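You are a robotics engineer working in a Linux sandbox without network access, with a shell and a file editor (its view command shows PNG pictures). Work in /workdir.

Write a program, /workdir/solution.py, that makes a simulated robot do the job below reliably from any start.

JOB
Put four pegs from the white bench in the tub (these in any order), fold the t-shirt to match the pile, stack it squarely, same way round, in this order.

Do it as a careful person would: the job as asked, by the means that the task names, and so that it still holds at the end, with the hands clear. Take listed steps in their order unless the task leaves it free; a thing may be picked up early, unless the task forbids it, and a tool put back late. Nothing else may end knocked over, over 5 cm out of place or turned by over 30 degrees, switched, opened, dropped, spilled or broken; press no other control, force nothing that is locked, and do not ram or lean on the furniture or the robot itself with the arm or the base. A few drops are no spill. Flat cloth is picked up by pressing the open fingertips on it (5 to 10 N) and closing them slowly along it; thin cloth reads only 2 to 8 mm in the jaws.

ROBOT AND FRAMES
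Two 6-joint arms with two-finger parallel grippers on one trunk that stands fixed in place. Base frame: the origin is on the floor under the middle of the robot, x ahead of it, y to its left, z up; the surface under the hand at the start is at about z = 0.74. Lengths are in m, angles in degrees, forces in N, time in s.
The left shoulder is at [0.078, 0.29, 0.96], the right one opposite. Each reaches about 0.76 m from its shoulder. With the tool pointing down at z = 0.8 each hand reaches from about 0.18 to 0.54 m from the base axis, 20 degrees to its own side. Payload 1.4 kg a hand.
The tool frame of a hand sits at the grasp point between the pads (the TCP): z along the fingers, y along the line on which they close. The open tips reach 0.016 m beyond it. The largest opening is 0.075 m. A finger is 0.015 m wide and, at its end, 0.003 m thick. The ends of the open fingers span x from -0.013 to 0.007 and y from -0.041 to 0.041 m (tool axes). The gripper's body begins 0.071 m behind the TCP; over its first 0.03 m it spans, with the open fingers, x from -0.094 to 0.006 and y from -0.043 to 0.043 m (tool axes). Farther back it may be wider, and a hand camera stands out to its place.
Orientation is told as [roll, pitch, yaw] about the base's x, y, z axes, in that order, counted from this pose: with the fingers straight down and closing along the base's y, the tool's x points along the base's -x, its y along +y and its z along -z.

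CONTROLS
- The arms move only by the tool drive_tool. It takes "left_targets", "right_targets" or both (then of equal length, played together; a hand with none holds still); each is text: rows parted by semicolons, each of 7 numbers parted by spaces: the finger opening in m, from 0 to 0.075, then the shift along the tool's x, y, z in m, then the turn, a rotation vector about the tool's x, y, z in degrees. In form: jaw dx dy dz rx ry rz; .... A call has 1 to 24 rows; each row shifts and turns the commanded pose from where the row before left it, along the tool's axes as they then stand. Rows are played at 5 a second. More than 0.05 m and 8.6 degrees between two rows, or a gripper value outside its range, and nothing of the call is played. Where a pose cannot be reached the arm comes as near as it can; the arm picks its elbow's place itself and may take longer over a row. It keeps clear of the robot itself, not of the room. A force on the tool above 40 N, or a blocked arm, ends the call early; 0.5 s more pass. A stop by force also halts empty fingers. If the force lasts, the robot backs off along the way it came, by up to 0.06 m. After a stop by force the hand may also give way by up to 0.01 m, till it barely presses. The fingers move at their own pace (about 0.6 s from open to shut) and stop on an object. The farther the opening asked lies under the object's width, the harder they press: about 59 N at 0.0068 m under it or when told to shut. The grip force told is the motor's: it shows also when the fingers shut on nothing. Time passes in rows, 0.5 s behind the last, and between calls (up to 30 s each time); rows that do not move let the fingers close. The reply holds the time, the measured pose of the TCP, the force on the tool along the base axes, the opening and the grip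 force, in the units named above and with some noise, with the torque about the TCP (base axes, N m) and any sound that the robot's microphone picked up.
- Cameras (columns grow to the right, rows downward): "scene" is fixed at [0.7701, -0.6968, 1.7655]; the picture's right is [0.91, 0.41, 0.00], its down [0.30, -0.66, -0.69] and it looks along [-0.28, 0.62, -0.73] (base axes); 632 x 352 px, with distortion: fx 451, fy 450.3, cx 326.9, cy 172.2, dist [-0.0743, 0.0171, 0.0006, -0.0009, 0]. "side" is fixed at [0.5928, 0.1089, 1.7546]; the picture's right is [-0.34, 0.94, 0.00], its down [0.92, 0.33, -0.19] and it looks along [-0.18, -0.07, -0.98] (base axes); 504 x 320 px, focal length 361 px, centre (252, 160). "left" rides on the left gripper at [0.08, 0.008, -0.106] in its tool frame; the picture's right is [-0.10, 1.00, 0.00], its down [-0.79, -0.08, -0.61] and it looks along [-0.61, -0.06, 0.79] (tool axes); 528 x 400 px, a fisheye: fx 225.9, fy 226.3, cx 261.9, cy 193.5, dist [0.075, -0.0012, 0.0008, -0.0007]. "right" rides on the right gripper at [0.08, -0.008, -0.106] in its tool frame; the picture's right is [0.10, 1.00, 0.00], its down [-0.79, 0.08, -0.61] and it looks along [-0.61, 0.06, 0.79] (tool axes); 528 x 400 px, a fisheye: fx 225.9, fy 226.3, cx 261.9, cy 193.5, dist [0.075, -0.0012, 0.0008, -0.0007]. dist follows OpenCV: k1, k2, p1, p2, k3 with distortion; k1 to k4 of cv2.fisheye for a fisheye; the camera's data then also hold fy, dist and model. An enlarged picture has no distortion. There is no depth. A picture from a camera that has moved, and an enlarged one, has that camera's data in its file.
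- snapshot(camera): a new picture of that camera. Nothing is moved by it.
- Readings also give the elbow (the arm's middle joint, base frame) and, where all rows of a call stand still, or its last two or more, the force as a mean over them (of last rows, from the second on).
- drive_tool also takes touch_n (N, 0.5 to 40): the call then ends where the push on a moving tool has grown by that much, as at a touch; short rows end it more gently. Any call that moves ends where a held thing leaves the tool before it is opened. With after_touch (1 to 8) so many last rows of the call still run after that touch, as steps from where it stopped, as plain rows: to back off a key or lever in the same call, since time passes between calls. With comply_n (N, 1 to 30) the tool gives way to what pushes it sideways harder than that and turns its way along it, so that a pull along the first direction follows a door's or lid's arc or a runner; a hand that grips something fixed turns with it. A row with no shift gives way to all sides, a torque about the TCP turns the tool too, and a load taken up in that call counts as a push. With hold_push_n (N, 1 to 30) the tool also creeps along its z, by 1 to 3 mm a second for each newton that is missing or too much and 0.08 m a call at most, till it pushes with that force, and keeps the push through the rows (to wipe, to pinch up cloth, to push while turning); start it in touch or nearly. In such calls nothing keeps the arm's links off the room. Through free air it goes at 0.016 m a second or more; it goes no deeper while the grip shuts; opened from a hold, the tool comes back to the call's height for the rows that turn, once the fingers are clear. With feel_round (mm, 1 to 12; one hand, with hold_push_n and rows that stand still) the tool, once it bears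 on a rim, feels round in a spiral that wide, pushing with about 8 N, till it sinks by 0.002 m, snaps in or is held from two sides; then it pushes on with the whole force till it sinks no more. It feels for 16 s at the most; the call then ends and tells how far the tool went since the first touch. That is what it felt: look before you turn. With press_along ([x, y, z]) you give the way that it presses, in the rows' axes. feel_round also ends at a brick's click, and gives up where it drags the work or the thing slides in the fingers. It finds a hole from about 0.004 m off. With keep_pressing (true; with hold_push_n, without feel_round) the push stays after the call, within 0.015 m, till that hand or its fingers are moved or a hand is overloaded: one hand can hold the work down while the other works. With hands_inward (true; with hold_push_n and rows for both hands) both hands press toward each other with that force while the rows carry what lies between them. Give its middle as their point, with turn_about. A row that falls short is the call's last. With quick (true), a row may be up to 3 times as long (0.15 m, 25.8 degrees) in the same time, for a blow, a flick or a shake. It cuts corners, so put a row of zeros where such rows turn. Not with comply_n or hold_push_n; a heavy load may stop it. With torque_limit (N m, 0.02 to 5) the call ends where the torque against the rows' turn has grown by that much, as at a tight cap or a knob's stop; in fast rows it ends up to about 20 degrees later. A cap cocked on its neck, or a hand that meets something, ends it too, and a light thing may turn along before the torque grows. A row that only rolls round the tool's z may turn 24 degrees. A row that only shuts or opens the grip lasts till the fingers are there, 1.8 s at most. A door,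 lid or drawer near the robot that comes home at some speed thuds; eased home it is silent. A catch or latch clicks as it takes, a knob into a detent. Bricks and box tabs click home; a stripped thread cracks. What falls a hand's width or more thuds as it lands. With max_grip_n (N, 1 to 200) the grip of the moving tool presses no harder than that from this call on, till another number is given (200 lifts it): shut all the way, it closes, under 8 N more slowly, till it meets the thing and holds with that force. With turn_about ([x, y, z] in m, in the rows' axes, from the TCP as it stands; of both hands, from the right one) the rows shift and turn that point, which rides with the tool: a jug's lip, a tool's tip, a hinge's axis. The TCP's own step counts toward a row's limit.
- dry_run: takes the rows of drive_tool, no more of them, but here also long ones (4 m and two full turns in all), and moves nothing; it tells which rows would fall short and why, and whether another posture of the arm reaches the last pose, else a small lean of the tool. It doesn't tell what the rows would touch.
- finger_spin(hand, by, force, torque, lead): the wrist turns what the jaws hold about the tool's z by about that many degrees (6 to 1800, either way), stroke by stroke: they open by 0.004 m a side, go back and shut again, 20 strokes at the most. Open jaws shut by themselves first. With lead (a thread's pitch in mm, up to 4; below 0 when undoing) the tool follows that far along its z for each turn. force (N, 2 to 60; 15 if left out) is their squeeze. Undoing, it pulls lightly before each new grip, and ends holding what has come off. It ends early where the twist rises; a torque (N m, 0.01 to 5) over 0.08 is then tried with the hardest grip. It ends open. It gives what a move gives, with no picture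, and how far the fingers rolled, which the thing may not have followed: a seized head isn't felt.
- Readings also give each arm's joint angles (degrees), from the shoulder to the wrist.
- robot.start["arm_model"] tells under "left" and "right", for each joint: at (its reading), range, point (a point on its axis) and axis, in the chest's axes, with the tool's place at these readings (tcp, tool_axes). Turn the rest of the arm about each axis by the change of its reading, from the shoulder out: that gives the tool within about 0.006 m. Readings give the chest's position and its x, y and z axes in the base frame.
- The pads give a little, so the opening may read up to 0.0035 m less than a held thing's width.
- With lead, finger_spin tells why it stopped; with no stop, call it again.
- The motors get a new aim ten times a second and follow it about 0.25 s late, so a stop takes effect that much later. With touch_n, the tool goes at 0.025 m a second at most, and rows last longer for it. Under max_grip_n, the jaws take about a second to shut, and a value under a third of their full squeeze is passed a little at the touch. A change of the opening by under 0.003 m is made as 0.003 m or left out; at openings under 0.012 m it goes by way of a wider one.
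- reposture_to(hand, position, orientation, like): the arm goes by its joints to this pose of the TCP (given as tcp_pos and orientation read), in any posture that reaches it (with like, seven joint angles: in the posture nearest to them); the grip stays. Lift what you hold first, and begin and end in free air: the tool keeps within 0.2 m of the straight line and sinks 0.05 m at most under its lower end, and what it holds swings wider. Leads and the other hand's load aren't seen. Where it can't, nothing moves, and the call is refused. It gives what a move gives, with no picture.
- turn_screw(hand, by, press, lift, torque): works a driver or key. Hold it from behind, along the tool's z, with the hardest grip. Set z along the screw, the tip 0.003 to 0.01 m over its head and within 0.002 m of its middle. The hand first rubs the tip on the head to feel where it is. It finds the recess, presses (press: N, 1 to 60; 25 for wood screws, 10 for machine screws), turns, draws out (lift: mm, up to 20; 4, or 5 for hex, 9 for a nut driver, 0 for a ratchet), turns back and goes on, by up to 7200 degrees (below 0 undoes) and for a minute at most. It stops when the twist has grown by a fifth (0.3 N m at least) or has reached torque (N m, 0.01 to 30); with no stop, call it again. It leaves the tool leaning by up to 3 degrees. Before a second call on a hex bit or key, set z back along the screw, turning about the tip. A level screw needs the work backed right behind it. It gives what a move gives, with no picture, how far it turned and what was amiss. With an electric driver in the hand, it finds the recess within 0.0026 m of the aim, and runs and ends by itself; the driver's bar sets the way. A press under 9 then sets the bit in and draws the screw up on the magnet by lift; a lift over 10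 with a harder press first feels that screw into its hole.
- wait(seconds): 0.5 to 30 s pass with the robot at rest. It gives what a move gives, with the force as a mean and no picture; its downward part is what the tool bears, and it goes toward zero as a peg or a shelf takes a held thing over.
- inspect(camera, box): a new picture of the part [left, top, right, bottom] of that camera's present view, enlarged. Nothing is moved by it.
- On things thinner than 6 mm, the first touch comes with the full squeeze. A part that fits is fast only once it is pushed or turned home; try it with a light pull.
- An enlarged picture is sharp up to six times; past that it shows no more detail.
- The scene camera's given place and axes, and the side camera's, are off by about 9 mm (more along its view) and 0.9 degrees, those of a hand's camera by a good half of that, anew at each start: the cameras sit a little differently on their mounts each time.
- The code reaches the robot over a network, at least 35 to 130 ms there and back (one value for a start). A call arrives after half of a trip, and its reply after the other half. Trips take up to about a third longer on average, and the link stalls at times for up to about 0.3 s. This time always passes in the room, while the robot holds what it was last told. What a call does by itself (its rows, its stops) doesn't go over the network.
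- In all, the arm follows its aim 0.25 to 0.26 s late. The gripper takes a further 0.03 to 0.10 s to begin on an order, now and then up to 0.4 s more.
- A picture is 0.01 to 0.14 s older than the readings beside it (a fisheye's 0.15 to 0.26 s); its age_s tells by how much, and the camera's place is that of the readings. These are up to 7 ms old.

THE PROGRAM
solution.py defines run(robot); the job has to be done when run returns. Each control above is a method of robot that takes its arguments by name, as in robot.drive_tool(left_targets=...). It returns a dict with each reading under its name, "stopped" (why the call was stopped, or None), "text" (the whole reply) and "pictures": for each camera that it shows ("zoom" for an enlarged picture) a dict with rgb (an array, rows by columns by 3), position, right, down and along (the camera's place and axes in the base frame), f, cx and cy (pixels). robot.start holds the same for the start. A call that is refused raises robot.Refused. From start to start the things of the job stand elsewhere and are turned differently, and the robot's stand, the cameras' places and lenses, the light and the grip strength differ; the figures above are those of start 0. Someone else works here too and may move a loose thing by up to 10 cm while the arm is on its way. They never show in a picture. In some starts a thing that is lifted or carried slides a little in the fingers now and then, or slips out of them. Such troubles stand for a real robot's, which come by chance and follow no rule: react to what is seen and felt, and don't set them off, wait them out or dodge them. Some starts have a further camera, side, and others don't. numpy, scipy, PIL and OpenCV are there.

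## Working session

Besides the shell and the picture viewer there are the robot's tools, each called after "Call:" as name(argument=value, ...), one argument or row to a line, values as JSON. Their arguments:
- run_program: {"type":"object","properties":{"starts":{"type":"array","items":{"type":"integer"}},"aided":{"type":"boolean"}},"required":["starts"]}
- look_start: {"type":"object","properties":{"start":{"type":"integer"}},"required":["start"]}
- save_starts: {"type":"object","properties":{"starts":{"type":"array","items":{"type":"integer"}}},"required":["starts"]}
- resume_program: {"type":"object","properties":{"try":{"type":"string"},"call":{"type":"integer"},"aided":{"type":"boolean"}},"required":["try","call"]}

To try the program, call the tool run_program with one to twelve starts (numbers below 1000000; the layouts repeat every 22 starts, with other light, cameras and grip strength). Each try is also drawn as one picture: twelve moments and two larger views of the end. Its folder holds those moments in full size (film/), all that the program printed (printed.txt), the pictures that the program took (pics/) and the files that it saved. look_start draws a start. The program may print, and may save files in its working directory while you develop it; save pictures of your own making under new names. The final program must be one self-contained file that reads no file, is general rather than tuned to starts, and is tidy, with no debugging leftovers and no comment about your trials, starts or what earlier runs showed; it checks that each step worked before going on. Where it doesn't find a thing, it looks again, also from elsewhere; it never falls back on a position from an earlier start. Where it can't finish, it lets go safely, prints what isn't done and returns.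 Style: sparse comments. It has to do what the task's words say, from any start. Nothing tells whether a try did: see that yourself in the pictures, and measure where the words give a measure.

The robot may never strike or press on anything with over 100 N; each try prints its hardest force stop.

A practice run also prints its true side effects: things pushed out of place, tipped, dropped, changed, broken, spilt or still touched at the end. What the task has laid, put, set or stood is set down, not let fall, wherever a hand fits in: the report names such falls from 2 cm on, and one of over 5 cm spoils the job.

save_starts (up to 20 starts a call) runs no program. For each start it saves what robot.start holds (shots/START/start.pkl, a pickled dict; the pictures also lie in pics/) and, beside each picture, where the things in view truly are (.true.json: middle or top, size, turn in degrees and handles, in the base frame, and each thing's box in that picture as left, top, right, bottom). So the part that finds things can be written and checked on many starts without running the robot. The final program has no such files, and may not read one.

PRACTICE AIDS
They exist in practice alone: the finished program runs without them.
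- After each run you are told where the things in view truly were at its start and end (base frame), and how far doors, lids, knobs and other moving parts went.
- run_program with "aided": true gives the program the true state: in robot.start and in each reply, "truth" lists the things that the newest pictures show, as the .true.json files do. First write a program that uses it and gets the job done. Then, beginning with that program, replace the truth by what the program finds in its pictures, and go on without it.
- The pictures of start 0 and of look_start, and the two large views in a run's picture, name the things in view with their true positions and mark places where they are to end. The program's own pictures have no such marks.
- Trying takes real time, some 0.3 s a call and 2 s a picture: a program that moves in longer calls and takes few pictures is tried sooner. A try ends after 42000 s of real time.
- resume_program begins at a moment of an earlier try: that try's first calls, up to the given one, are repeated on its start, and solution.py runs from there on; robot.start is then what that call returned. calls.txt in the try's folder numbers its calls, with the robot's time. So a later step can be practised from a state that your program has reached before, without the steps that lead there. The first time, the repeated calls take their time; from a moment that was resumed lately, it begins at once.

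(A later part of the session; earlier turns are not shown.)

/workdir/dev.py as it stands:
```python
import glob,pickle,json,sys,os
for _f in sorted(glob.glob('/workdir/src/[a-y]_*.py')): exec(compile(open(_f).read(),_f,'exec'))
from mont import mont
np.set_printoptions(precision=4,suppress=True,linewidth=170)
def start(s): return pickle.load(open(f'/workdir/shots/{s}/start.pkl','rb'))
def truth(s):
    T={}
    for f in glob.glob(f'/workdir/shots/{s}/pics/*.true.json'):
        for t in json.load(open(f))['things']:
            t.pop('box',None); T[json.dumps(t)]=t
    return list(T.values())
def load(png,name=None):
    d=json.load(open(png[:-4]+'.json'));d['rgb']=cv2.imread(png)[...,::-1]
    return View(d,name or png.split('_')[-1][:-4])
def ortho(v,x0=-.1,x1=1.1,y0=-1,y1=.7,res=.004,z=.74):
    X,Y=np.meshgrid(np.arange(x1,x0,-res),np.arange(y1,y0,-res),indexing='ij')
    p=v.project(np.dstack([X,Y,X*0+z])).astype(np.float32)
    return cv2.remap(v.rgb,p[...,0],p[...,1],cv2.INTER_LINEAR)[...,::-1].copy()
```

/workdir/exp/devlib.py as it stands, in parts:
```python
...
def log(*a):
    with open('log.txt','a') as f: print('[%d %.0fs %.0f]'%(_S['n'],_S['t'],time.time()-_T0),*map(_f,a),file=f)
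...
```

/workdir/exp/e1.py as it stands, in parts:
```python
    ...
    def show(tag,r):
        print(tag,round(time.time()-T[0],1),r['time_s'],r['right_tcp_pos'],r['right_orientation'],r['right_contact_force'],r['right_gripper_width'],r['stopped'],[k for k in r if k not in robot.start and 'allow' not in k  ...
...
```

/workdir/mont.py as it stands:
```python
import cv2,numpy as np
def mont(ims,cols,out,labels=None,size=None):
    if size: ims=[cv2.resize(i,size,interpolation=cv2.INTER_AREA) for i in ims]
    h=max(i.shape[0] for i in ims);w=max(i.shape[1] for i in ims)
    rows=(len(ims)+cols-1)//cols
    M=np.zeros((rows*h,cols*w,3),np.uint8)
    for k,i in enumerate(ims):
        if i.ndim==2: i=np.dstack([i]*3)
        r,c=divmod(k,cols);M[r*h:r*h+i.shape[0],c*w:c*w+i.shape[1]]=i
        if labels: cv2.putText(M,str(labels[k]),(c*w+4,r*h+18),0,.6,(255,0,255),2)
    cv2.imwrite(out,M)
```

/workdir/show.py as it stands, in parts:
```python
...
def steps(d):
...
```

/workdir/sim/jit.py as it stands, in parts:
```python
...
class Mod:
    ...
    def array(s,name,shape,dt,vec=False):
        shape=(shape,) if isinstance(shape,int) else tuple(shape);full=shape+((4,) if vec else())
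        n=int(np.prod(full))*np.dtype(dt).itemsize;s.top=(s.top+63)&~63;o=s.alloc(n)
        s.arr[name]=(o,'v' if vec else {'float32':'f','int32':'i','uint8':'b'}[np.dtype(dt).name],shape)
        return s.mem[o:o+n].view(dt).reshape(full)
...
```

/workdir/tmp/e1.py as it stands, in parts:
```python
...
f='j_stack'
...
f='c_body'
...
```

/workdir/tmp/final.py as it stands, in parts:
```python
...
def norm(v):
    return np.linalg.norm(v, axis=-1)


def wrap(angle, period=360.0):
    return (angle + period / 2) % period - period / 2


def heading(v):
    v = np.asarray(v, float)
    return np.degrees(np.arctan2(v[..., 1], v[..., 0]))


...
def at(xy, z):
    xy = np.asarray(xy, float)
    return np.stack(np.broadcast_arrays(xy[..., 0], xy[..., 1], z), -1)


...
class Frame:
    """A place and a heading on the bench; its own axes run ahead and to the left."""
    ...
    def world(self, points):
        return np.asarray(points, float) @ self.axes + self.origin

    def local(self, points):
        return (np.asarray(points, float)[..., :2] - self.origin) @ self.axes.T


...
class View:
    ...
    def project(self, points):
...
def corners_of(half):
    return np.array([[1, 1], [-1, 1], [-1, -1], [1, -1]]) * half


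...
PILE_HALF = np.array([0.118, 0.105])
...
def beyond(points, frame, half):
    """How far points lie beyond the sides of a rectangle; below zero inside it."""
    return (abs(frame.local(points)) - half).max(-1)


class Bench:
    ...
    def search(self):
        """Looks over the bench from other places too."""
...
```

View /workdir/v/a.png

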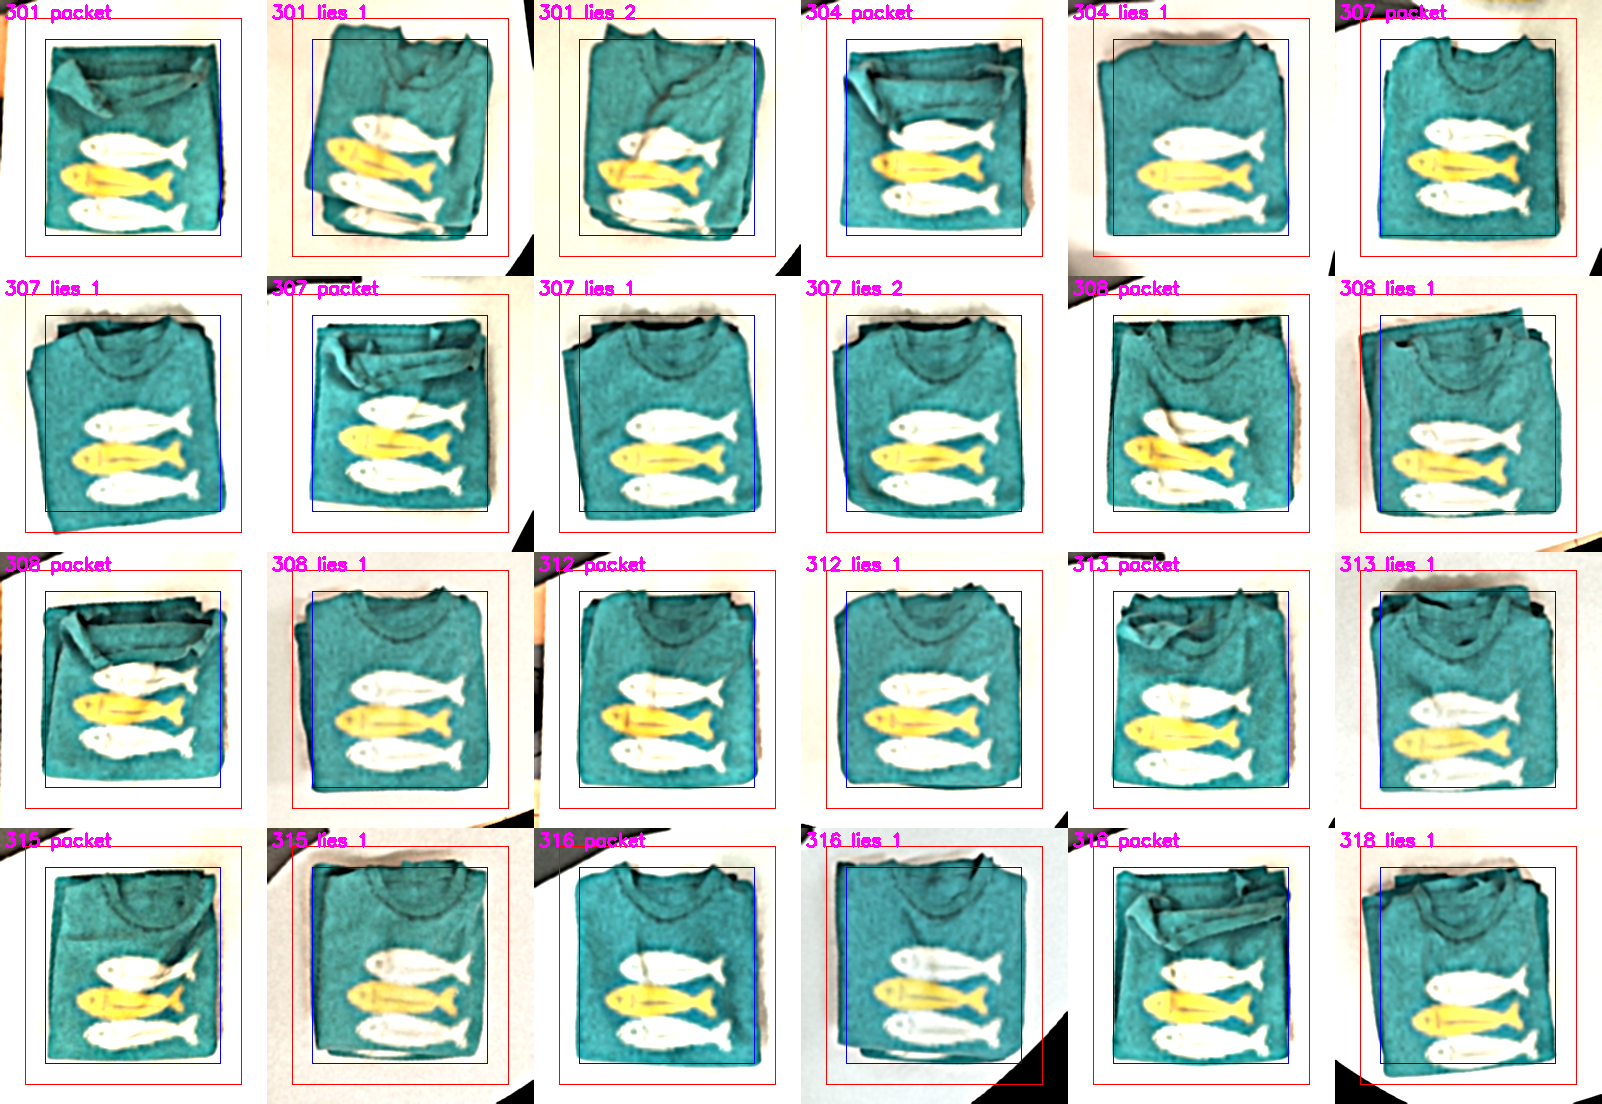

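```bash
cd /workdir; export OPENBLAS_NUM_THREADS=1; cat > tmp/pw.py <<'E'
exec(open('/workdir/show.py').read().split("if __name__")[0])
ims=[];L=[];R=.0016
def framed(v,f,z):
    X,Y=np.meshgrid(np.arange(.22,-.22,-R),np.arange(.21,-.21,-R),indexing='ij');p=v.project(at(f.world(np.dstack([X,Y])),z)).astype(np.float32)
    im=cv2.remap(v.rgb,p,None,cv2.INTER_CUBIC).astype(np.float32);im=cv2.GaussianBlur(im,(0,0),.7);im=im+1.3*(im-cv2.GaussianBlur(im,(0,0),5));g=np.median(im[(abs(X)<.1)&(abs(Y)<.1)][:,1])
    im=np.clip(im*165/g,0,255).astype(np.uint8)[...,::-1].copy()
    cv2.polylines(im,[np.int32(([.22,.21]-corners_of(PILE_HALF))[:,::-1]/R)],True,(255,0,0))
    return im
for d in DIRS:
    S=steps(d);name=d.split('start')[-1];k=0;f0=None
    for i,s in enumerate(S):
        if s['label']=='packet':
            f0=f0 or Frame(*s['pile']);k=0;ims.append(framed(s['sights'][-2],f0,.775));L.append(name+' pile %d'%s['t'])
        if s['label']=='lies':
            k+=1
            if k<=N: ims.append(framed(s['sights'][-1],f0,.785));L.append(name+' lies %d'%k)
mont(ims,6,'/workdir/v/a.png',L)
E
(echo "DIRS=['runs/029_start298','runs/029_start300'];N=2"; cat tmp/pw.py) | python3 -; grep -h "\] pile \|\] tows\|\] tow " runs/029_start{298,300,301}/log.txt | cut -c1-180
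```

```text
[203 328s 4588] pile [ 0.508 -0.423] -25.396 [ 0.519 -0.433] -26.396 [0.116 0.102]
[205 333s 4595] tows [0.7, 0.8, 0.9, 0.6]
[205 333s 4595] tow 1.2248 [-0.093 -0.078] [[-0.2235, 0.4409], [-0.1043, -0.0865]] -121.3939 -120.9124
[215 353s 4959] lies 1 [-0.007 -0.007] -15.9808 -12.1831 off 0.0433 [-0.181 -0.17 ] [0.124 0.13 ] pile moved [ 0.002 -0.015] -1.2196 rough 0.0348
[215 353s 4959] tow 0.0027 [-0.079 -0.063] [[-0.0994, -0.0454], [-0.1047, -0.0858]] 10.7056 10.7346
[224 369s 5162] lies 1 [-0.007 -0.019] -8.3347 -6.9268 off 0.0374 [-0.178 -0.173] [0.119 0.112] pile moved [-0.002 -0.014] -1.2432 rough 0.0336
[224 369s 5162] tow 0.0078 [-0.077  0.076] [[-0.0725, 0.067], [-0.0939, 0.0644]] 5.2886 5.2704
[233 383s 5339] lies 1 [-0.003 -0.013] -0.1894 -0.6506 off 0.013 [-0.172 -0.171] [0.126 0.11 ] pile moved [-0.009 -0.015] -0.7413 rough 0.0414
[321 571s 7461] pile [ 0.454 -0.446] -54.4202 [ 0.472 -0.453] -56.4202 [0.116 0.124]
[323 575s 7465] tows [1.0, 0.9, 0.8, 0.7]
[323 575s 7465] tow 0.9537 [-0.09  -0.074] [[-0.3709, 0.3287], [-0.1004, -0.0832]] -147.4175 -147.0489
[333 595s 7720] lies 1 [ 0.003 -0.001] -4.5269 -5.111 off 0.0118 [-0.121 -0.118] [0.146 0.147] pile moved [0.004 0.004] -0.3618 rough 0.0382
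[333 595s 7720] tow 0.012 [-0.086  0.072] [[-0.0766, 0.0781], [-0.0885, 0.0748]] 2.5638 2.578
[342 619s 8040] lies 1 [0.003 0.005] -1.2448 -2.8447 off 0.0071 [-0.122 -0.119] [0.145 0.147] pile moved [0.005 0.004] -0.2435 rough 0.0377
[342 619s 8040] tow 0.0009 [-0.085 -0.069] [[-0.0836, -0.0629], [-0.0849, -0.0731]] 1.5567 1.5768
[351 634s 8184] lies 1 [-0.005 -0.002] -5.172 -4.6701 off 0.0147 [-0.125 -0.12 ] [0.142 0.145] pile moved [0.008 0.006] 0.3058 rough 0.0366
[481 867s 10457] pile [ 0.457 -0.445] -53.7143 [ 0.472 -0.453] -56.7143 [0.117 0.124]
[483 871s 10460] tows [1.0, 0.9, 0.8, 0.7]
[483 871s 10460] tow 1.2279 [-0.089 -0.079] [[-0.3761, 0.3494], [-0.0991, -0.0883]] -148.7112 -148.1463
[493 891s 10606] lies 1 [0.002 0.003] -2.185 -3.4642 off 0.0079 [-0.128 -0.119] [0.147 0.146] pile moved [0. 0.] -0.0237 rough 0.0333
[493 891s 10606] tow 0.0009 [-0.084 -0.074] [[-0.0842, -0.0675], [-0.0824, -0.0786]] 2.2155 2.2473
[502 906s 10703] lies 1 [ 0.    -0.004] -4.2142 -3.9482 off 0.0131 [-0.123 -0.122] [0.146 0.142] pile moved [0.002 0.003] -0.1958 rough 0.038
[502 906s 10703] tow 0.0132 [-0.079  0.077] [[-0.0731, 0.0783], [-0.0865, 0.0755]] 2.9659 2.9794
[511 926s 10844] lies 1 [-0.     0.003] -0.323 -1.0985 off 0.0039 [-0.126 -0.122] [0.147 0.144] pile moved [0.003 0.003] -0.2098 rough 0.0379
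[609 1102s 12048] pile [ 0.456 -0.448] -52.9597 [ 0.472 -0.455] -55.9597 [0.116 0.124]
[611 1105s 12052] tows [1.0, 0.9, 0.8, 0.7]
[611 1105s 12052] tow 0.9857 [-0.095 -0.08 ] [[-0.3589, 0.3417], [-0.1057, -0.089]] -147.9567 -147.4653
[621 1130s 12275] lies 1 [-0.013  0.016] 2.4406 2.1212 off 0.0207 [-0.134 -0.118] [0.148 0.147] pile moved [0.    0.001] -0.1372 rough 0.0346
[221 372s 4905] pile [ 0.468 -0.632] -15.4878 [ 0.482 -0.655] -16.4878 [0.117 0.103]
[223 376s 4910] tows [0.5, 0.4, 0.3, 0.6]
[223 376s 4910] tow 0.9079 [-0.089 -0.079] [[-0.1739, 0.6204], [-0.1, -0.0886]] -109.4851 -110.2172
[233 397s 5200] lies 1 [ 0.001 -0.014] -10.6924 -9.6115 off 0.0377 [-0.159 -0.169] [0.132 0.117] pile moved [ 0.004 -0.004] 0.0569 rough 0.0425
[233 397s 5200] tow 0.0314 [-0.065  0.079] [[-0.0486, 0.0753], [-0.073, 0.0757]] 6.102 5.7916
[242 413s 5388] lies 1 [-0.001 -0.01 ] -7.7299 -5.7928 off 0.0269 [-0.161 -0.17 ] [0.123 0.112] pile moved [ 0.005 -0.006] -0.0624 rough 0.0453
[242 413s 5388] tow 0.0164 [-0.065  0.079] [[-0.0557, 0.0765], [-0.0748, 0.0758]] 4.5803 4.4053
[251 433s 5653] lies 1 [-0.003 -0.008] -1.9116 -2.9363 off 0.0116 [-0.155 -0.171] [0.119 0.11 ] pile moved [ 0.006 -0.006] 0.1731 rough 0.0467
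[251 433s 5653] tow 0.0068 [-0.07   0.083] [[-0.0705, 0.0782], [-0.0807, 0.0767]] 1.9141 1.8261
[260 448s 5782] lies 1 [-0.005 -0.006] 0.2244 0.5292 off 0.0061 [-0.154 -0.173] [0.115 0.109] pile moved [ 0.006 -0.006] 0.1198 rough 0.0499
[342 615s 7527] pile [ 0.421 -0.672] -37.1681 [ 0.443 -0.684] -37.1681 [0.117 0.129]
[344 619s 7532] tows [0.7, 0.6, 0.5, 0.4]
[344 619s 7532] tow 0.8905 [-0.085 -0.086] [[-0.3349, 0.5694], [-0.0949, -0.0957]] -127.1651 -127.3581
[354 646s 7923] lies 1 [ 0.003 -0.   ] 1.7253 2.8224 off 0.0065 [-0.135 -0.175] [0.149 0.147] pile moved [0. 0.] 0.0 rough 0.0367
[354 646s 7923] tow 0.0449 [-0.075 -0.076] [[-0.0695, -0.0784], [-0.0787, -0.0763]] -1.6532 -1.4675
[363 667s 8171] lies 1 [0.001 0.002] 2.0122 3.7372 off 0.0058 [-0.135 -0.174] [0.149 0.146] pile moved [0. 0.] 0.0 rough 0.0859
[495 937s 10680] pile [ 0.425 -0.652] -54.7681 [ 0.438 -0.698] -18.7681 [0.13  0.138]
[497 941s 10684] tows [0.8, 0.9, 1.0, 0.7]
[497 941s 10684] tow 1.1313 [-0.087 -0.078] [[-0.4744, 0.4297], [-0.0976, -0.0879]] -147.764 -147.9169
[507 963s 10852] lies 1 [-0.001 -0.012] -9.0811 -4.4068 off 0.0316 [-0.125 -0.182] [0.146 0.154] pile moved [ 0.015 -0.005] -1.47 rough 0.0344
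[507 963s 10852] tow 0.0766 [-0.073  0.078] [[-0.0608, 0.0771], [-0.0823, 0.0756]] 5.2886 5.2327
[516 978s 10939] lies 1 [-0.003 -0.002] -0.7452 -0.2839 off 0.0047 [-0.13  -0.181] [0.144 0.16 ] pile moved [ 0.018 -0.012] -0.7702 rough 0.0468
[582 1120s 11768] pile [ 0.432 -0.644] -23.5383 [ 0.441 -0.695] -21.5383 [0.123 0.13 ]
[584 1124s 11772] tows [0.3, 0.4, 0.2, 0.5]
[584 1124s 11772] tow 0.5207 [-0.085 -0.097] [[-0.1973, 0.6141], [-0.094, -0.1074]] -115.5331 -115.6525
[594 1140s 11894] pile [ 0.434 -0.644] -20.7383 [ 0.407 -0.694] -49.7383 [0.116 0.153]
[596 1144s 11898] tows [0.4, 0.3, 0.2, 0.5]
[596 1144s 11898] tow 0.5475 [-0.077 -0.08 ] [[-0.1869, 0.6203], [-0.0869, -0.0899]] -112.7344 -113.0066
[606 1166s 12071] lies 1 [-0.008 -0.007] 0.2439 1.0568 off 0.0083 [-0.131 -0.188] [0.13  0.133] pile moved [ 0.016 -0.006] -1.4173 rough 0.0414
[200 319s 4197] pile [ 0.574 -0.495] -14.3122 [ 0.574 -0.509] -15.3122 [0.115 0.102]
[202 322s 4202] tows [0.7, 0.8, 0.6, 0.9]
[202 322s 4202] tow 1.258 [-0.087 -0.073] [[-0.2138, 0.443], [-0.0975, -0.0819]] -107.3114 -108.0644
[212 343s 4749] lies 1 [ 0.015 -0.004] -11.2748 -12.8161 off 0.0381 [-0.125 -0.112] [0.14  0.119] pile moved [ 0.003 -0.015] -4.3557 rough 0.0422
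[212 343s 4749] tow 0.17 [-0.074  0.07 ] [[-0.0432, 0.0789], [-0.0788, 0.0757]] 9.3196 9.2475
[221 363s 5084] lies 1 [ 0.01  -0.002] -1.776 -0.7257 off 0.0129 [-0.125 -0.117] [0.138 0.106] pile moved [ 0.001 -0.012] -1.908 rough 0.0603
```

View /workdir/v/a.png

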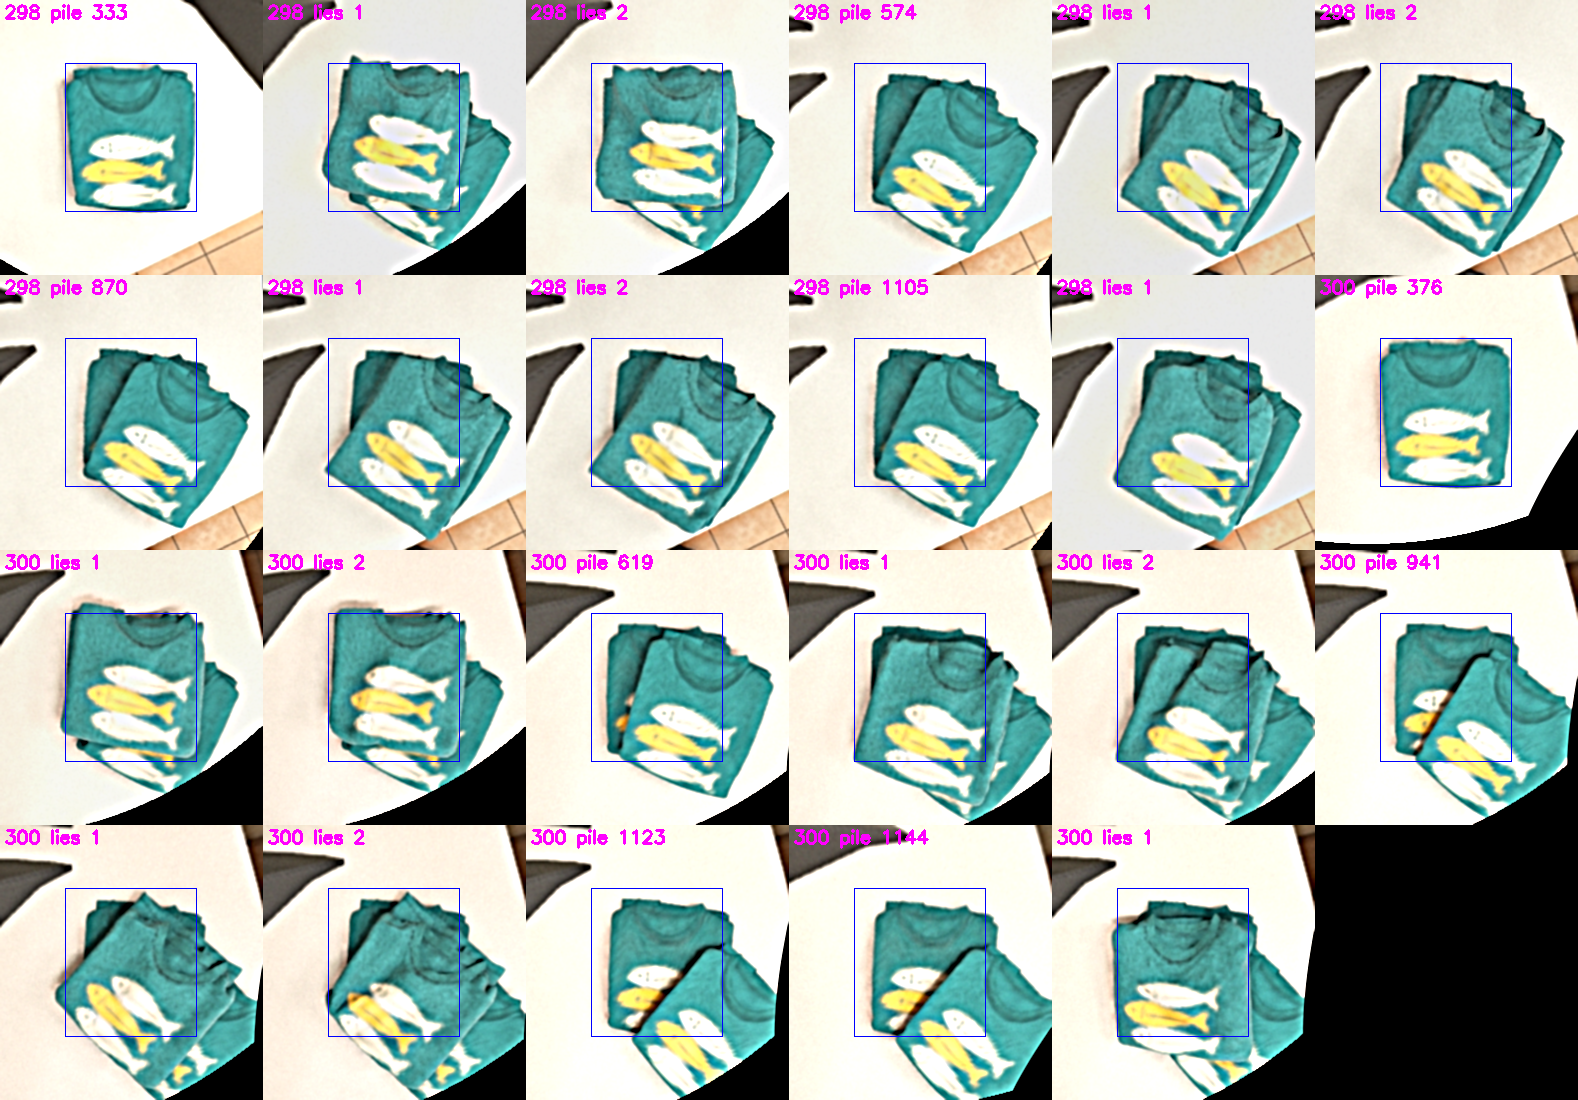

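```bash
cd /workdir; export OPENBLAS_NUM_THREADS=1; cat > tmp/tw1.py <<'E'
exec(open('/workdir/show.py').read().split("if __name__")[0])
np.set_printoptions(precision=3,suppress=True,linewidth=200)
OUT=[]
for d in sorted(glob.glob('runs/02[679]_start*')):
    S=steps(d);k=0
    for i,s in enumerate(S):
        if s['label']=='tow' and len(s['lines'][-1])>10:
            nxt=next((q for q in S[i+1:i+2] if q['label']=='lies'),None)
            if not nxt: continue
            k+=1;c=s['lines'][-2];P=Frame(*s['pile']);K=Frame(c.mean(0),heading(c[0]-c[1]))
            v=nxt['sights'][-1];R=.002
            X,Y=np.meshgrid(np.arange(.22,-.22,-R),np.arange(.21,-.21,-R),indexing='ij');p=v.project(at(P.world(np.dstack([X,Y])),.785)).astype(np.float32)
            im=cv2.remap(v.rgb,p,None,cv2.INTER_CUBIC).astype(np.float32);im=cv2.GaussianBlur(im,(0,0),.6);im=im+1.3*(im-cv2.GaussianBlur(im,(0,0),5));g=np.median(im[(abs(X)<.1)&(abs(Y)<.1)][:,1])
            im=np.clip(im*165/g,0,255).astype(np.uint8)[...,::-1].copy()
            OUT.append(dict(name=d.split('start')[1]+'/%d'%k,pile=s['pile'],packet=(K.origin,K.yaw),track=s['lines'][-1][:-2],im=im))
pickle.dump(OUT,open('tmp/tows2.pkl','wb'));print(len(OUT))
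E
python3 - < tmp/tw1.py; cat > tmp/tw2.py <<'E'
exec(open('/workdir/dev.py').read())
np.set_printoptions(precision=3,suppress=True,linewidth=200)
OUT=pickle.load(open('tmp/tows2.pkl','rb'))
def poses(o,L=.16):
    P=Frame(*o['pile']);K=Frame(*o['packet']);T=o['track'][:,:2];g=K.local(T[0]);a=heading(g);th=K.yaw+a;out=[]
    T=np.vstack([np.linspace(p,q,10,endpoint=False) for p,q in zip(T[:-1],T[1:])]+[T[-1:]])
    for p,d in zip(T[1:],np.diff(T,axis=0)):
        th=heading(d)+2*np.degrees(np.arctan(np.tan(np.radians(wrap(th-heading(d)))/2)*np.exp(-norm(d)/L)))
        out.append(Frame(P.local(Frame(p,th-a).world(-g)),th-a-P.yaw))
    return P.local(T[1:]),out,g
if __name__=='__main__':
  ims=[];L=[];rows=[]
  for o in OUT:
    T,F,g=poses(o);e=np.argmax(beyond(T,Frame((0,0),0),PILE_HALF)<0);res=[]
    for corner in (PILE_HALF,PILE_HALF*[-1,1],PILE_HALF*[1,-1]):
        q=np.array([f.local(corner) for f in F]);ins=(abs(q)<PILE_HALF).all(1);k=np.argmax(ins)
        res.append('%s'%q[k] if ins.any() else '-')
    rows.append((T[e][0],'%7s entry %s head %4d yaw %3d | FL %s NL %s'%(o['name'],T[e],heading(T[e+1]-T[e]),F[e].yaw,res[0],res[1])))
    im=o['im'].copy();px=lambda p:np.int32(([.22,.21]-np.array(p))[:,::-1]/.002)
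    cv2.polylines(im,[px(corners_of(PILE_HALF))],True,(255,0,0));cv2.polylines(im,[px(T)],False,(0,0,255));ims.append((T[e][0],im,o['name']))
  for r in sorted(rows): print(r[1])
  ims.sort(key=lambda r:r[0]);mont([r[1] for r in ims],8,'v/a.png',[r[2] for r in ims])
E
python3 - < tmp/tw2.py
```

```text
31
  232/1 entry [0.054 0.1  ] head  -60 yaw  95 | FL [-0.037 -0.103] NL [-0.113  0.081]
  235/1 entry [0.063 0.104] head  -60 yaw  88 | FL [-0.048 -0.104] NL [-0.116  0.09 ]
  233/1 entry [0.069 0.1  ] head  -74 yaw  73 | FL [-0.027 -0.104] NL -
  224/2 entry [0.077 0.103] head  -84 yaw  57 | FL [-0.038 -0.104] NL -
  234/1 entry [0.08  0.101] head  -75 yaw  72 | FL [-0.066 -0.105] NL -
  224/1 entry [0.081 0.104] head  -82 yaw  68 | FL [-0.078 -0.104] NL -
  227/1 entry [0.085 0.103] head  -84 yaw  61 | FL [-0.063 -0.105] NL -
  315/1 entry [0.087 0.104] head  -89 yaw  59 | FL [-0.067 -0.104] NL -
  308/1 entry [0.09  0.101] head  -89 yaw  60 | FL [-0.061 -0.103] NL -
  239/1 entry [0.09  0.104] head  -89 yaw  58 | FL [-0.09  -0.105] NL -
  312/1 entry [0.09  0.104] head  -96 yaw  58 | FL [-0.075 -0.104] NL -
  221/1 entry [0.091 0.103] head  -98 yaw  46 | FL [-0.076 -0.104] NL -
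  304/1 entry [0.093 0.101] head -118 yaw  28 | FL [-0.071 -0.103] NL -
  300/4 entry [0.094 0.105] head  -93 yaw  60 | FL [-0.071 -0.104] NL -
  307/1 entry [0.096 0.104] head -110 yaw  39 | FL [-0.088 -0.103] NL -
  308/2 entry [0.096 0.103] head  -87 yaw  66 | FL [-0.093 -0.102] NL -
  307/2 entry [0.096 0.103] head -111 yaw  37 | FL [-0.086 -0.103] NL -
  241/1 entry [0.098 0.104] head -104 yaw  40 | FL [-0.084 -0.103] NL -
  300/1 entry [0.104 0.1  ] head  -98 yaw  63 | FL [-0.11  -0.103] NL -
  237/1 entry [0.104 0.101] head -103 yaw  52 | FL [-0.113 -0.092] NL -
  316/1 entry [0.104 0.102] head  -99 yaw  67 | FL [-0.114 -0.104] NL -
  318/1 entry [0.104 0.101] head -126 yaw  18 | FL [-0.098 -0.104] NL -
  300/2 entry [0.105 0.101] head  -90 yaw  67 | FL [-0.098 -0.104] NL -
  298/1 entry [0.109 0.101] head  -83 yaw  85 | FL [-0.113 -0.093] NL -
  313/1 entry [0.109 0.104] head -122 yaw  25 | FL [-0.113 -0.101] NL -
  225/1 entry [0.113 0.101] head -115 yaw  32 | FL [-0.115 -0.094] NL -
  300/3 entry [0.114 0.102] head  -79 yaw  86 | FL [-0.115 -0.087] NL -
  298/2 entry [ 0.114 -0.008] head -126 yaw  70 | FL [-0.113 -0.066] NL -
  301/1 entry [0.114 0.103] head  -79 yaw  87 | FL [-0.118 -0.09 ] NL -
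  298/4 entry [0.115 0.006] head -125 yaw  73 | FL [-0.118 -0.08 ] NL -
  298/3 entry [0.116 0.015] head -121 yaw  71 | FL [-0.117 -0.078] NL -
```

View /workdir/v/a.png

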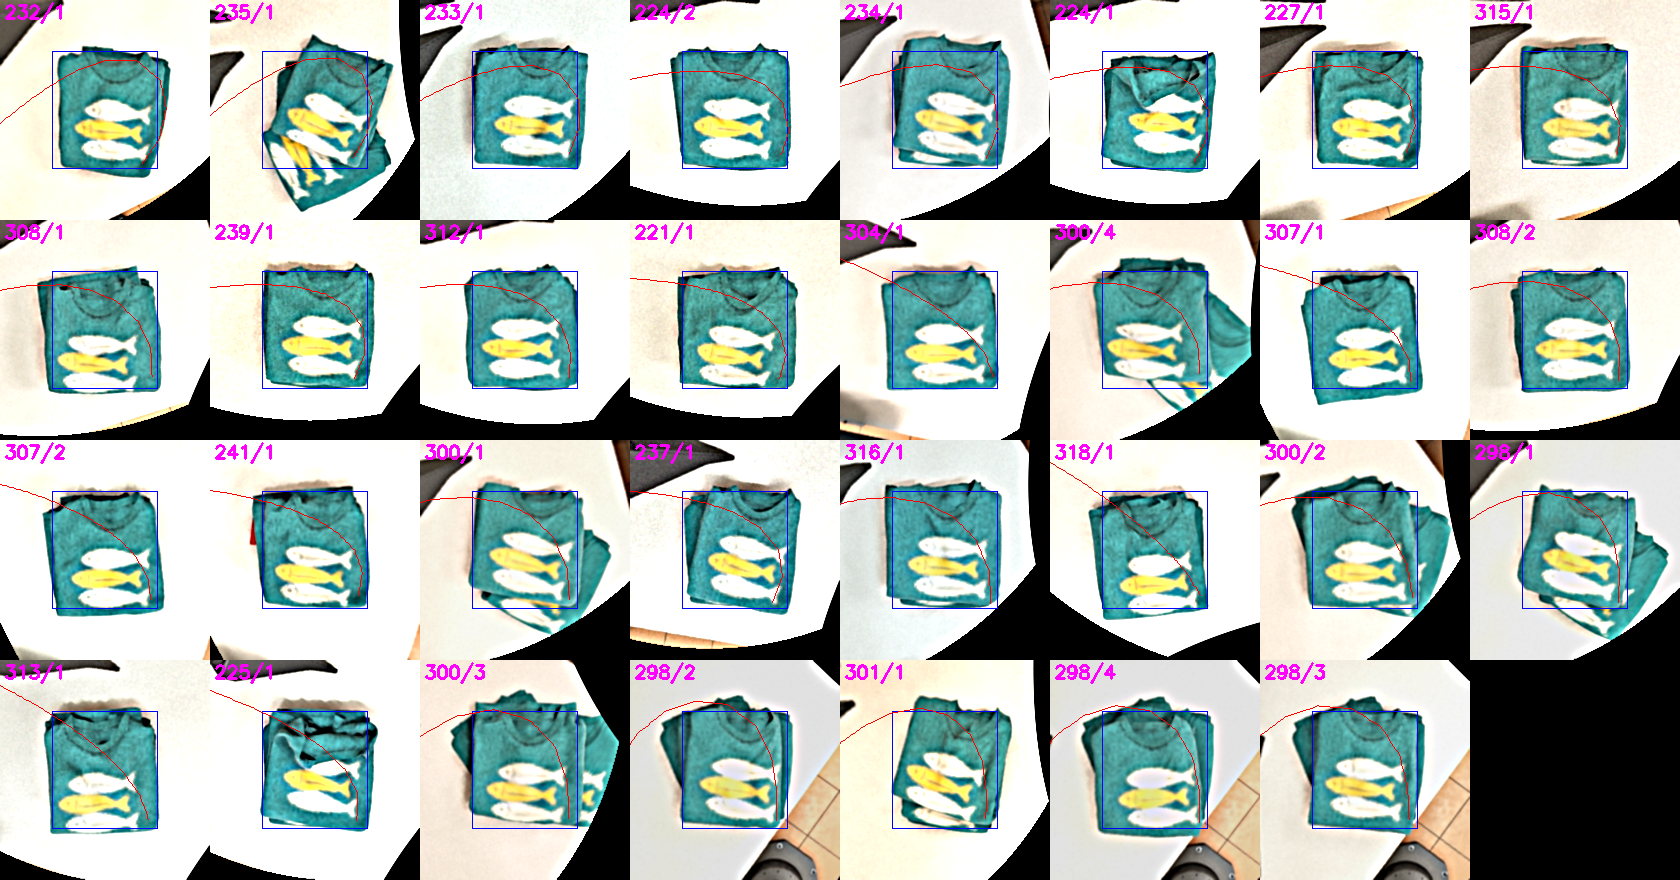

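```bash
cd /workdir; for s in runs/027_start{224,227,232,233,234,237,241} runs/029_start{298,300,301,307}; do echo $s $(grep "bias" $s/log.txt | head -1 | sed 's/.*array/array/'); awk '/\] tow /{getline a; while(a !~ /pinched/ && (getline a)>0); print "   ", a}' $s/log.txt | head -4 | cut -c1-100; done; grep -n "" runs/029_start298/calls.txt | sed -n 206,209p | cut -c1-1500
```

```text
runs/027_start224 array([ 0.361, 0.423, -0.187, -1.32 , -0.495, -0.135])]
    [196 322s 4265] pinched [[0.484, -0.0095, 0.7459]] [0.0063] [9.6]
    [307 522s 7750] pinched [[0.4991, -0.01, 0.7449]] [0.0066] [8.9]
    [316 542s 7975] pinched [[0.4397, -0.4482, 0.7842]] [0.0053] [7.8]
    [325 557s 8086] pinched [[0.4501, -0.6338, 0.772]] [0.0] [4.5]
runs/027_start227 array([-0.279, 0.526, 0.058, -0.957, -0.738, -4.795])]
    [266 422s 6738] pinched [[0.4903, 0.0051, 0.7444]] [0.007] [7.7]
    [276 442s 7156] pinched [[0.3316, -0.4792, 0.7851]] [0.0037] [6.5]
runs/027_start232 array([ 0.051, 0.92 , -0.554, -1.132, 0.698, -0.75 ])]
    [186 303s 4645] pinched [[0.5148, 0.064, 0.7449]] [0.006] [7.5]
    [196 322s 5291] pinched [[0.4644, -0.3182, 0.7702]] [0.0] [-0.5]
    [205 336s 5495] pinched [[0.4664, -0.3278, 0.7672]] [0.0] [0.8]
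    [214 349s 5666] pinched [[0.4684, -0.3361, 0.7658]] [0.0] [0.8]
runs/027_start233 array([-0.177, 0.168, -0.153, -0.096, -0.694, -0.446])]
    [209 324s 4856] pinched [[0.5067, -0.0067, 0.7486]] [0.0043] [6.6]
    [219 344s 5509] pinched [[0.4089, -0.4274, 0.7879]] [0.0046] [7.6]
runs/027_start234 array([-1.233, 0.525, -0.144, 1.54 , 0.853, -0.654])]
    [232 369s 5836] pinched [[0.4869, -0.0087, 0.7466]] [0.007] [8.3]
    [242 390s 6395] pinched [[0.4473, -0.5614, 0.7872]] [0.0047] [6.7]
    [251 406s 6622] pinched [[0.4275, -0.5581, 0.7869]] [0.0048] [6.3]
runs/027_start237 array([-1.581, 2.041, -0.249, 4.069, 0.989, 0.155])]
    [185 294s 4802] pinched [[0.4799, -0.0241, 0.7396]] [0.0066] [6.6]
    [194 314s 5381] pinched [[0.3469, -0.5243, 0.7799]] [0.0035] [4.3]
runs/027_start241 array([-1.407, 0.495, 0.165, -1.393, 0.604, -1.478])]
    [334 470s 8420] pinched [[0.4935, 0.0561, 0.7441]] [0.0063] [8.7]
    [343 487s 8565] pinched [[0.3738, -0.379, 0.7836]] [0.0072] [5.8]
    [352 502s 8667] pinched [[0.4096, -0.5493, 0.7828]] [0.0022] [5.7]
runs/029_start298 array([ 0.062, -0.3 , 0.461, -1.233, 0.933, -1.227])]
    [206 338s 4699] pinched [[0.5293, 0.0637, 0.7509]] [0.0032] [8.1]
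    [216 358s 5046] pinched [[0.3962, -0.4387, 0.7863]] [0.004] [7.8]
    [225 373s 5233] pinched [[0.4795, -0.3433, 0.7881]] [0.0045] [6.8]
    [324 580s 7519] pinched [[0.5187, 0.0478, 0.7512]] [0.0045] [8.4]
runs/029_start300 array([-0.997, 0.095, 0.34 , 1.125, 0.828, -0.259])]
    [224 382s 4980] pinched [[0.5021, -0.013, 0.7476]] [0.0043] [8.0]
    [234 402s 5269] pinched [[0.4544, -0.5575, 0.7731]] [0.0052] [2.1]
    [243 418s 5456] pinched [[0.4484, -0.5556, 0.7725]] [0.0055] [2.5]
    [252 438s 5704] pinched [[0.4382, -0.5542, 0.7736]] [0.0038] [1.2]
runs/029_start301 array([-1.119, 0.966, 0.321, 3.681, 1.894, 3.375])]
    [203 328s 4347] pinched [[0.493, -0.0261, 0.7424]] [0.0073] [7.8]
    [213 348s 4880] pinched [[0.5567, -0.4251, 0.7808]] [0.0057] [5.8]
runs/029_start307 array([-1.017, 0.436, 0.914, -2.051, 0.522, -1.96 ])]
    [206 321s 4059] pinched [[0.492, 0.0451, 0.7412]] [0.0064] [7.1]
    [374 634s 8224] pinched [[0.4995, 0.0448, 0.7414]] [0.0061] [7.4]
    [383 652s 8420] pinched [[0.3561, -0.3865, 0.7821]] [0.0077] [8.1]
206:206 338.3 s drive_tool
207:207 341.5 s drive_tool
208:208 344.5 s drive_tool
209:209 348.3 s drive_tool
```

```bash
cd /workdir; ls runs/029_start{298,300,301}/film runs/027_start{232,235,234}/film | tr '\n' ' '; echo; for s in runs/02[79]_start*; do python3 - $s <<'E'
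import sys,re,glob
d=sys.argv[1];T=[float(re.search(r'_(\d+)s',f).group(1)) for f in sorted(glob.glob(d+'/film/*.png'))]
L=open(d+'/log.txt').read().split('\n')
for i,l in enumerate(L):
    if '] tows' in l or ('] tow ' in l and 'flaws' in L[i-1]):
        p=next(x for x in L[i:] if 'pinched' in x);t=float(re.search(r' (\d+)s ',p).group(1))
        for k,u in enumerate(T):
            if t-1<u<t+9: print(d,'tow pinched at',t,'film',k,u)
E
done
```

```text
runs/027_start232/film: 00_0s.png 01_38s.png 02_83s.png 03_113s.png 04_161s.png 05_210s.png 06_289s.png 07_354s.png 08_420s.png 09_439s.png 10_482s.png 11_523s.png  runs/027_start234/film: 00_0s.png 01_34s.png 02_66s.png 03_104s.png 04_140s.png 05_181s.png 06_228s.png 07_282s.png 08_324s.png 09_376s.png 10_412s.png 11_438s.png  runs/027_start235/film: 00_0s.png 01_29s.png 02_71s.png 03_103s.png 04_134s.png 05_179s.png 06_232s.png 07_318s.png 08_353s.png 09_382s.png 10_426s.png 11_458s.png  runs/029_start298/film: 00_0s.png 01_174s.png 02_406s.png 03_649s.png 04_734s.png 05_808s.png 06_922s.png 07_969s.png 08_1016s.png 09_1065s.png 10_1149s.png 11_1184s.png  runs/029_start300/film: 00_0s.png 01_192s.png 02_543s.png 03_742s.png 04_825s.png 05_896s.png 06_1036s.png 07_1083s.png 08_1161s.png 09_1218s.png 10_1312s.png 11_1379s.png  runs/029_start301/film: 00_0s.png 01_31s.png 02_50s.png 03_83s.png 04_114s.png 05_147s.png 06_173s.png 07_227s.png 08_282s.png 09_338s.png 10_358s.png 11_385s.png 
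runs/027_start233 tow pinched at 324.0 film 9 328.0
runs/027_start234 tow pinched at 369.0 film 9 376.0
runs/027_start235 tow pinched at 315.0 film 7 318.0
runs/027_start239 tow pinched at 309.0 film 9 314.0
```

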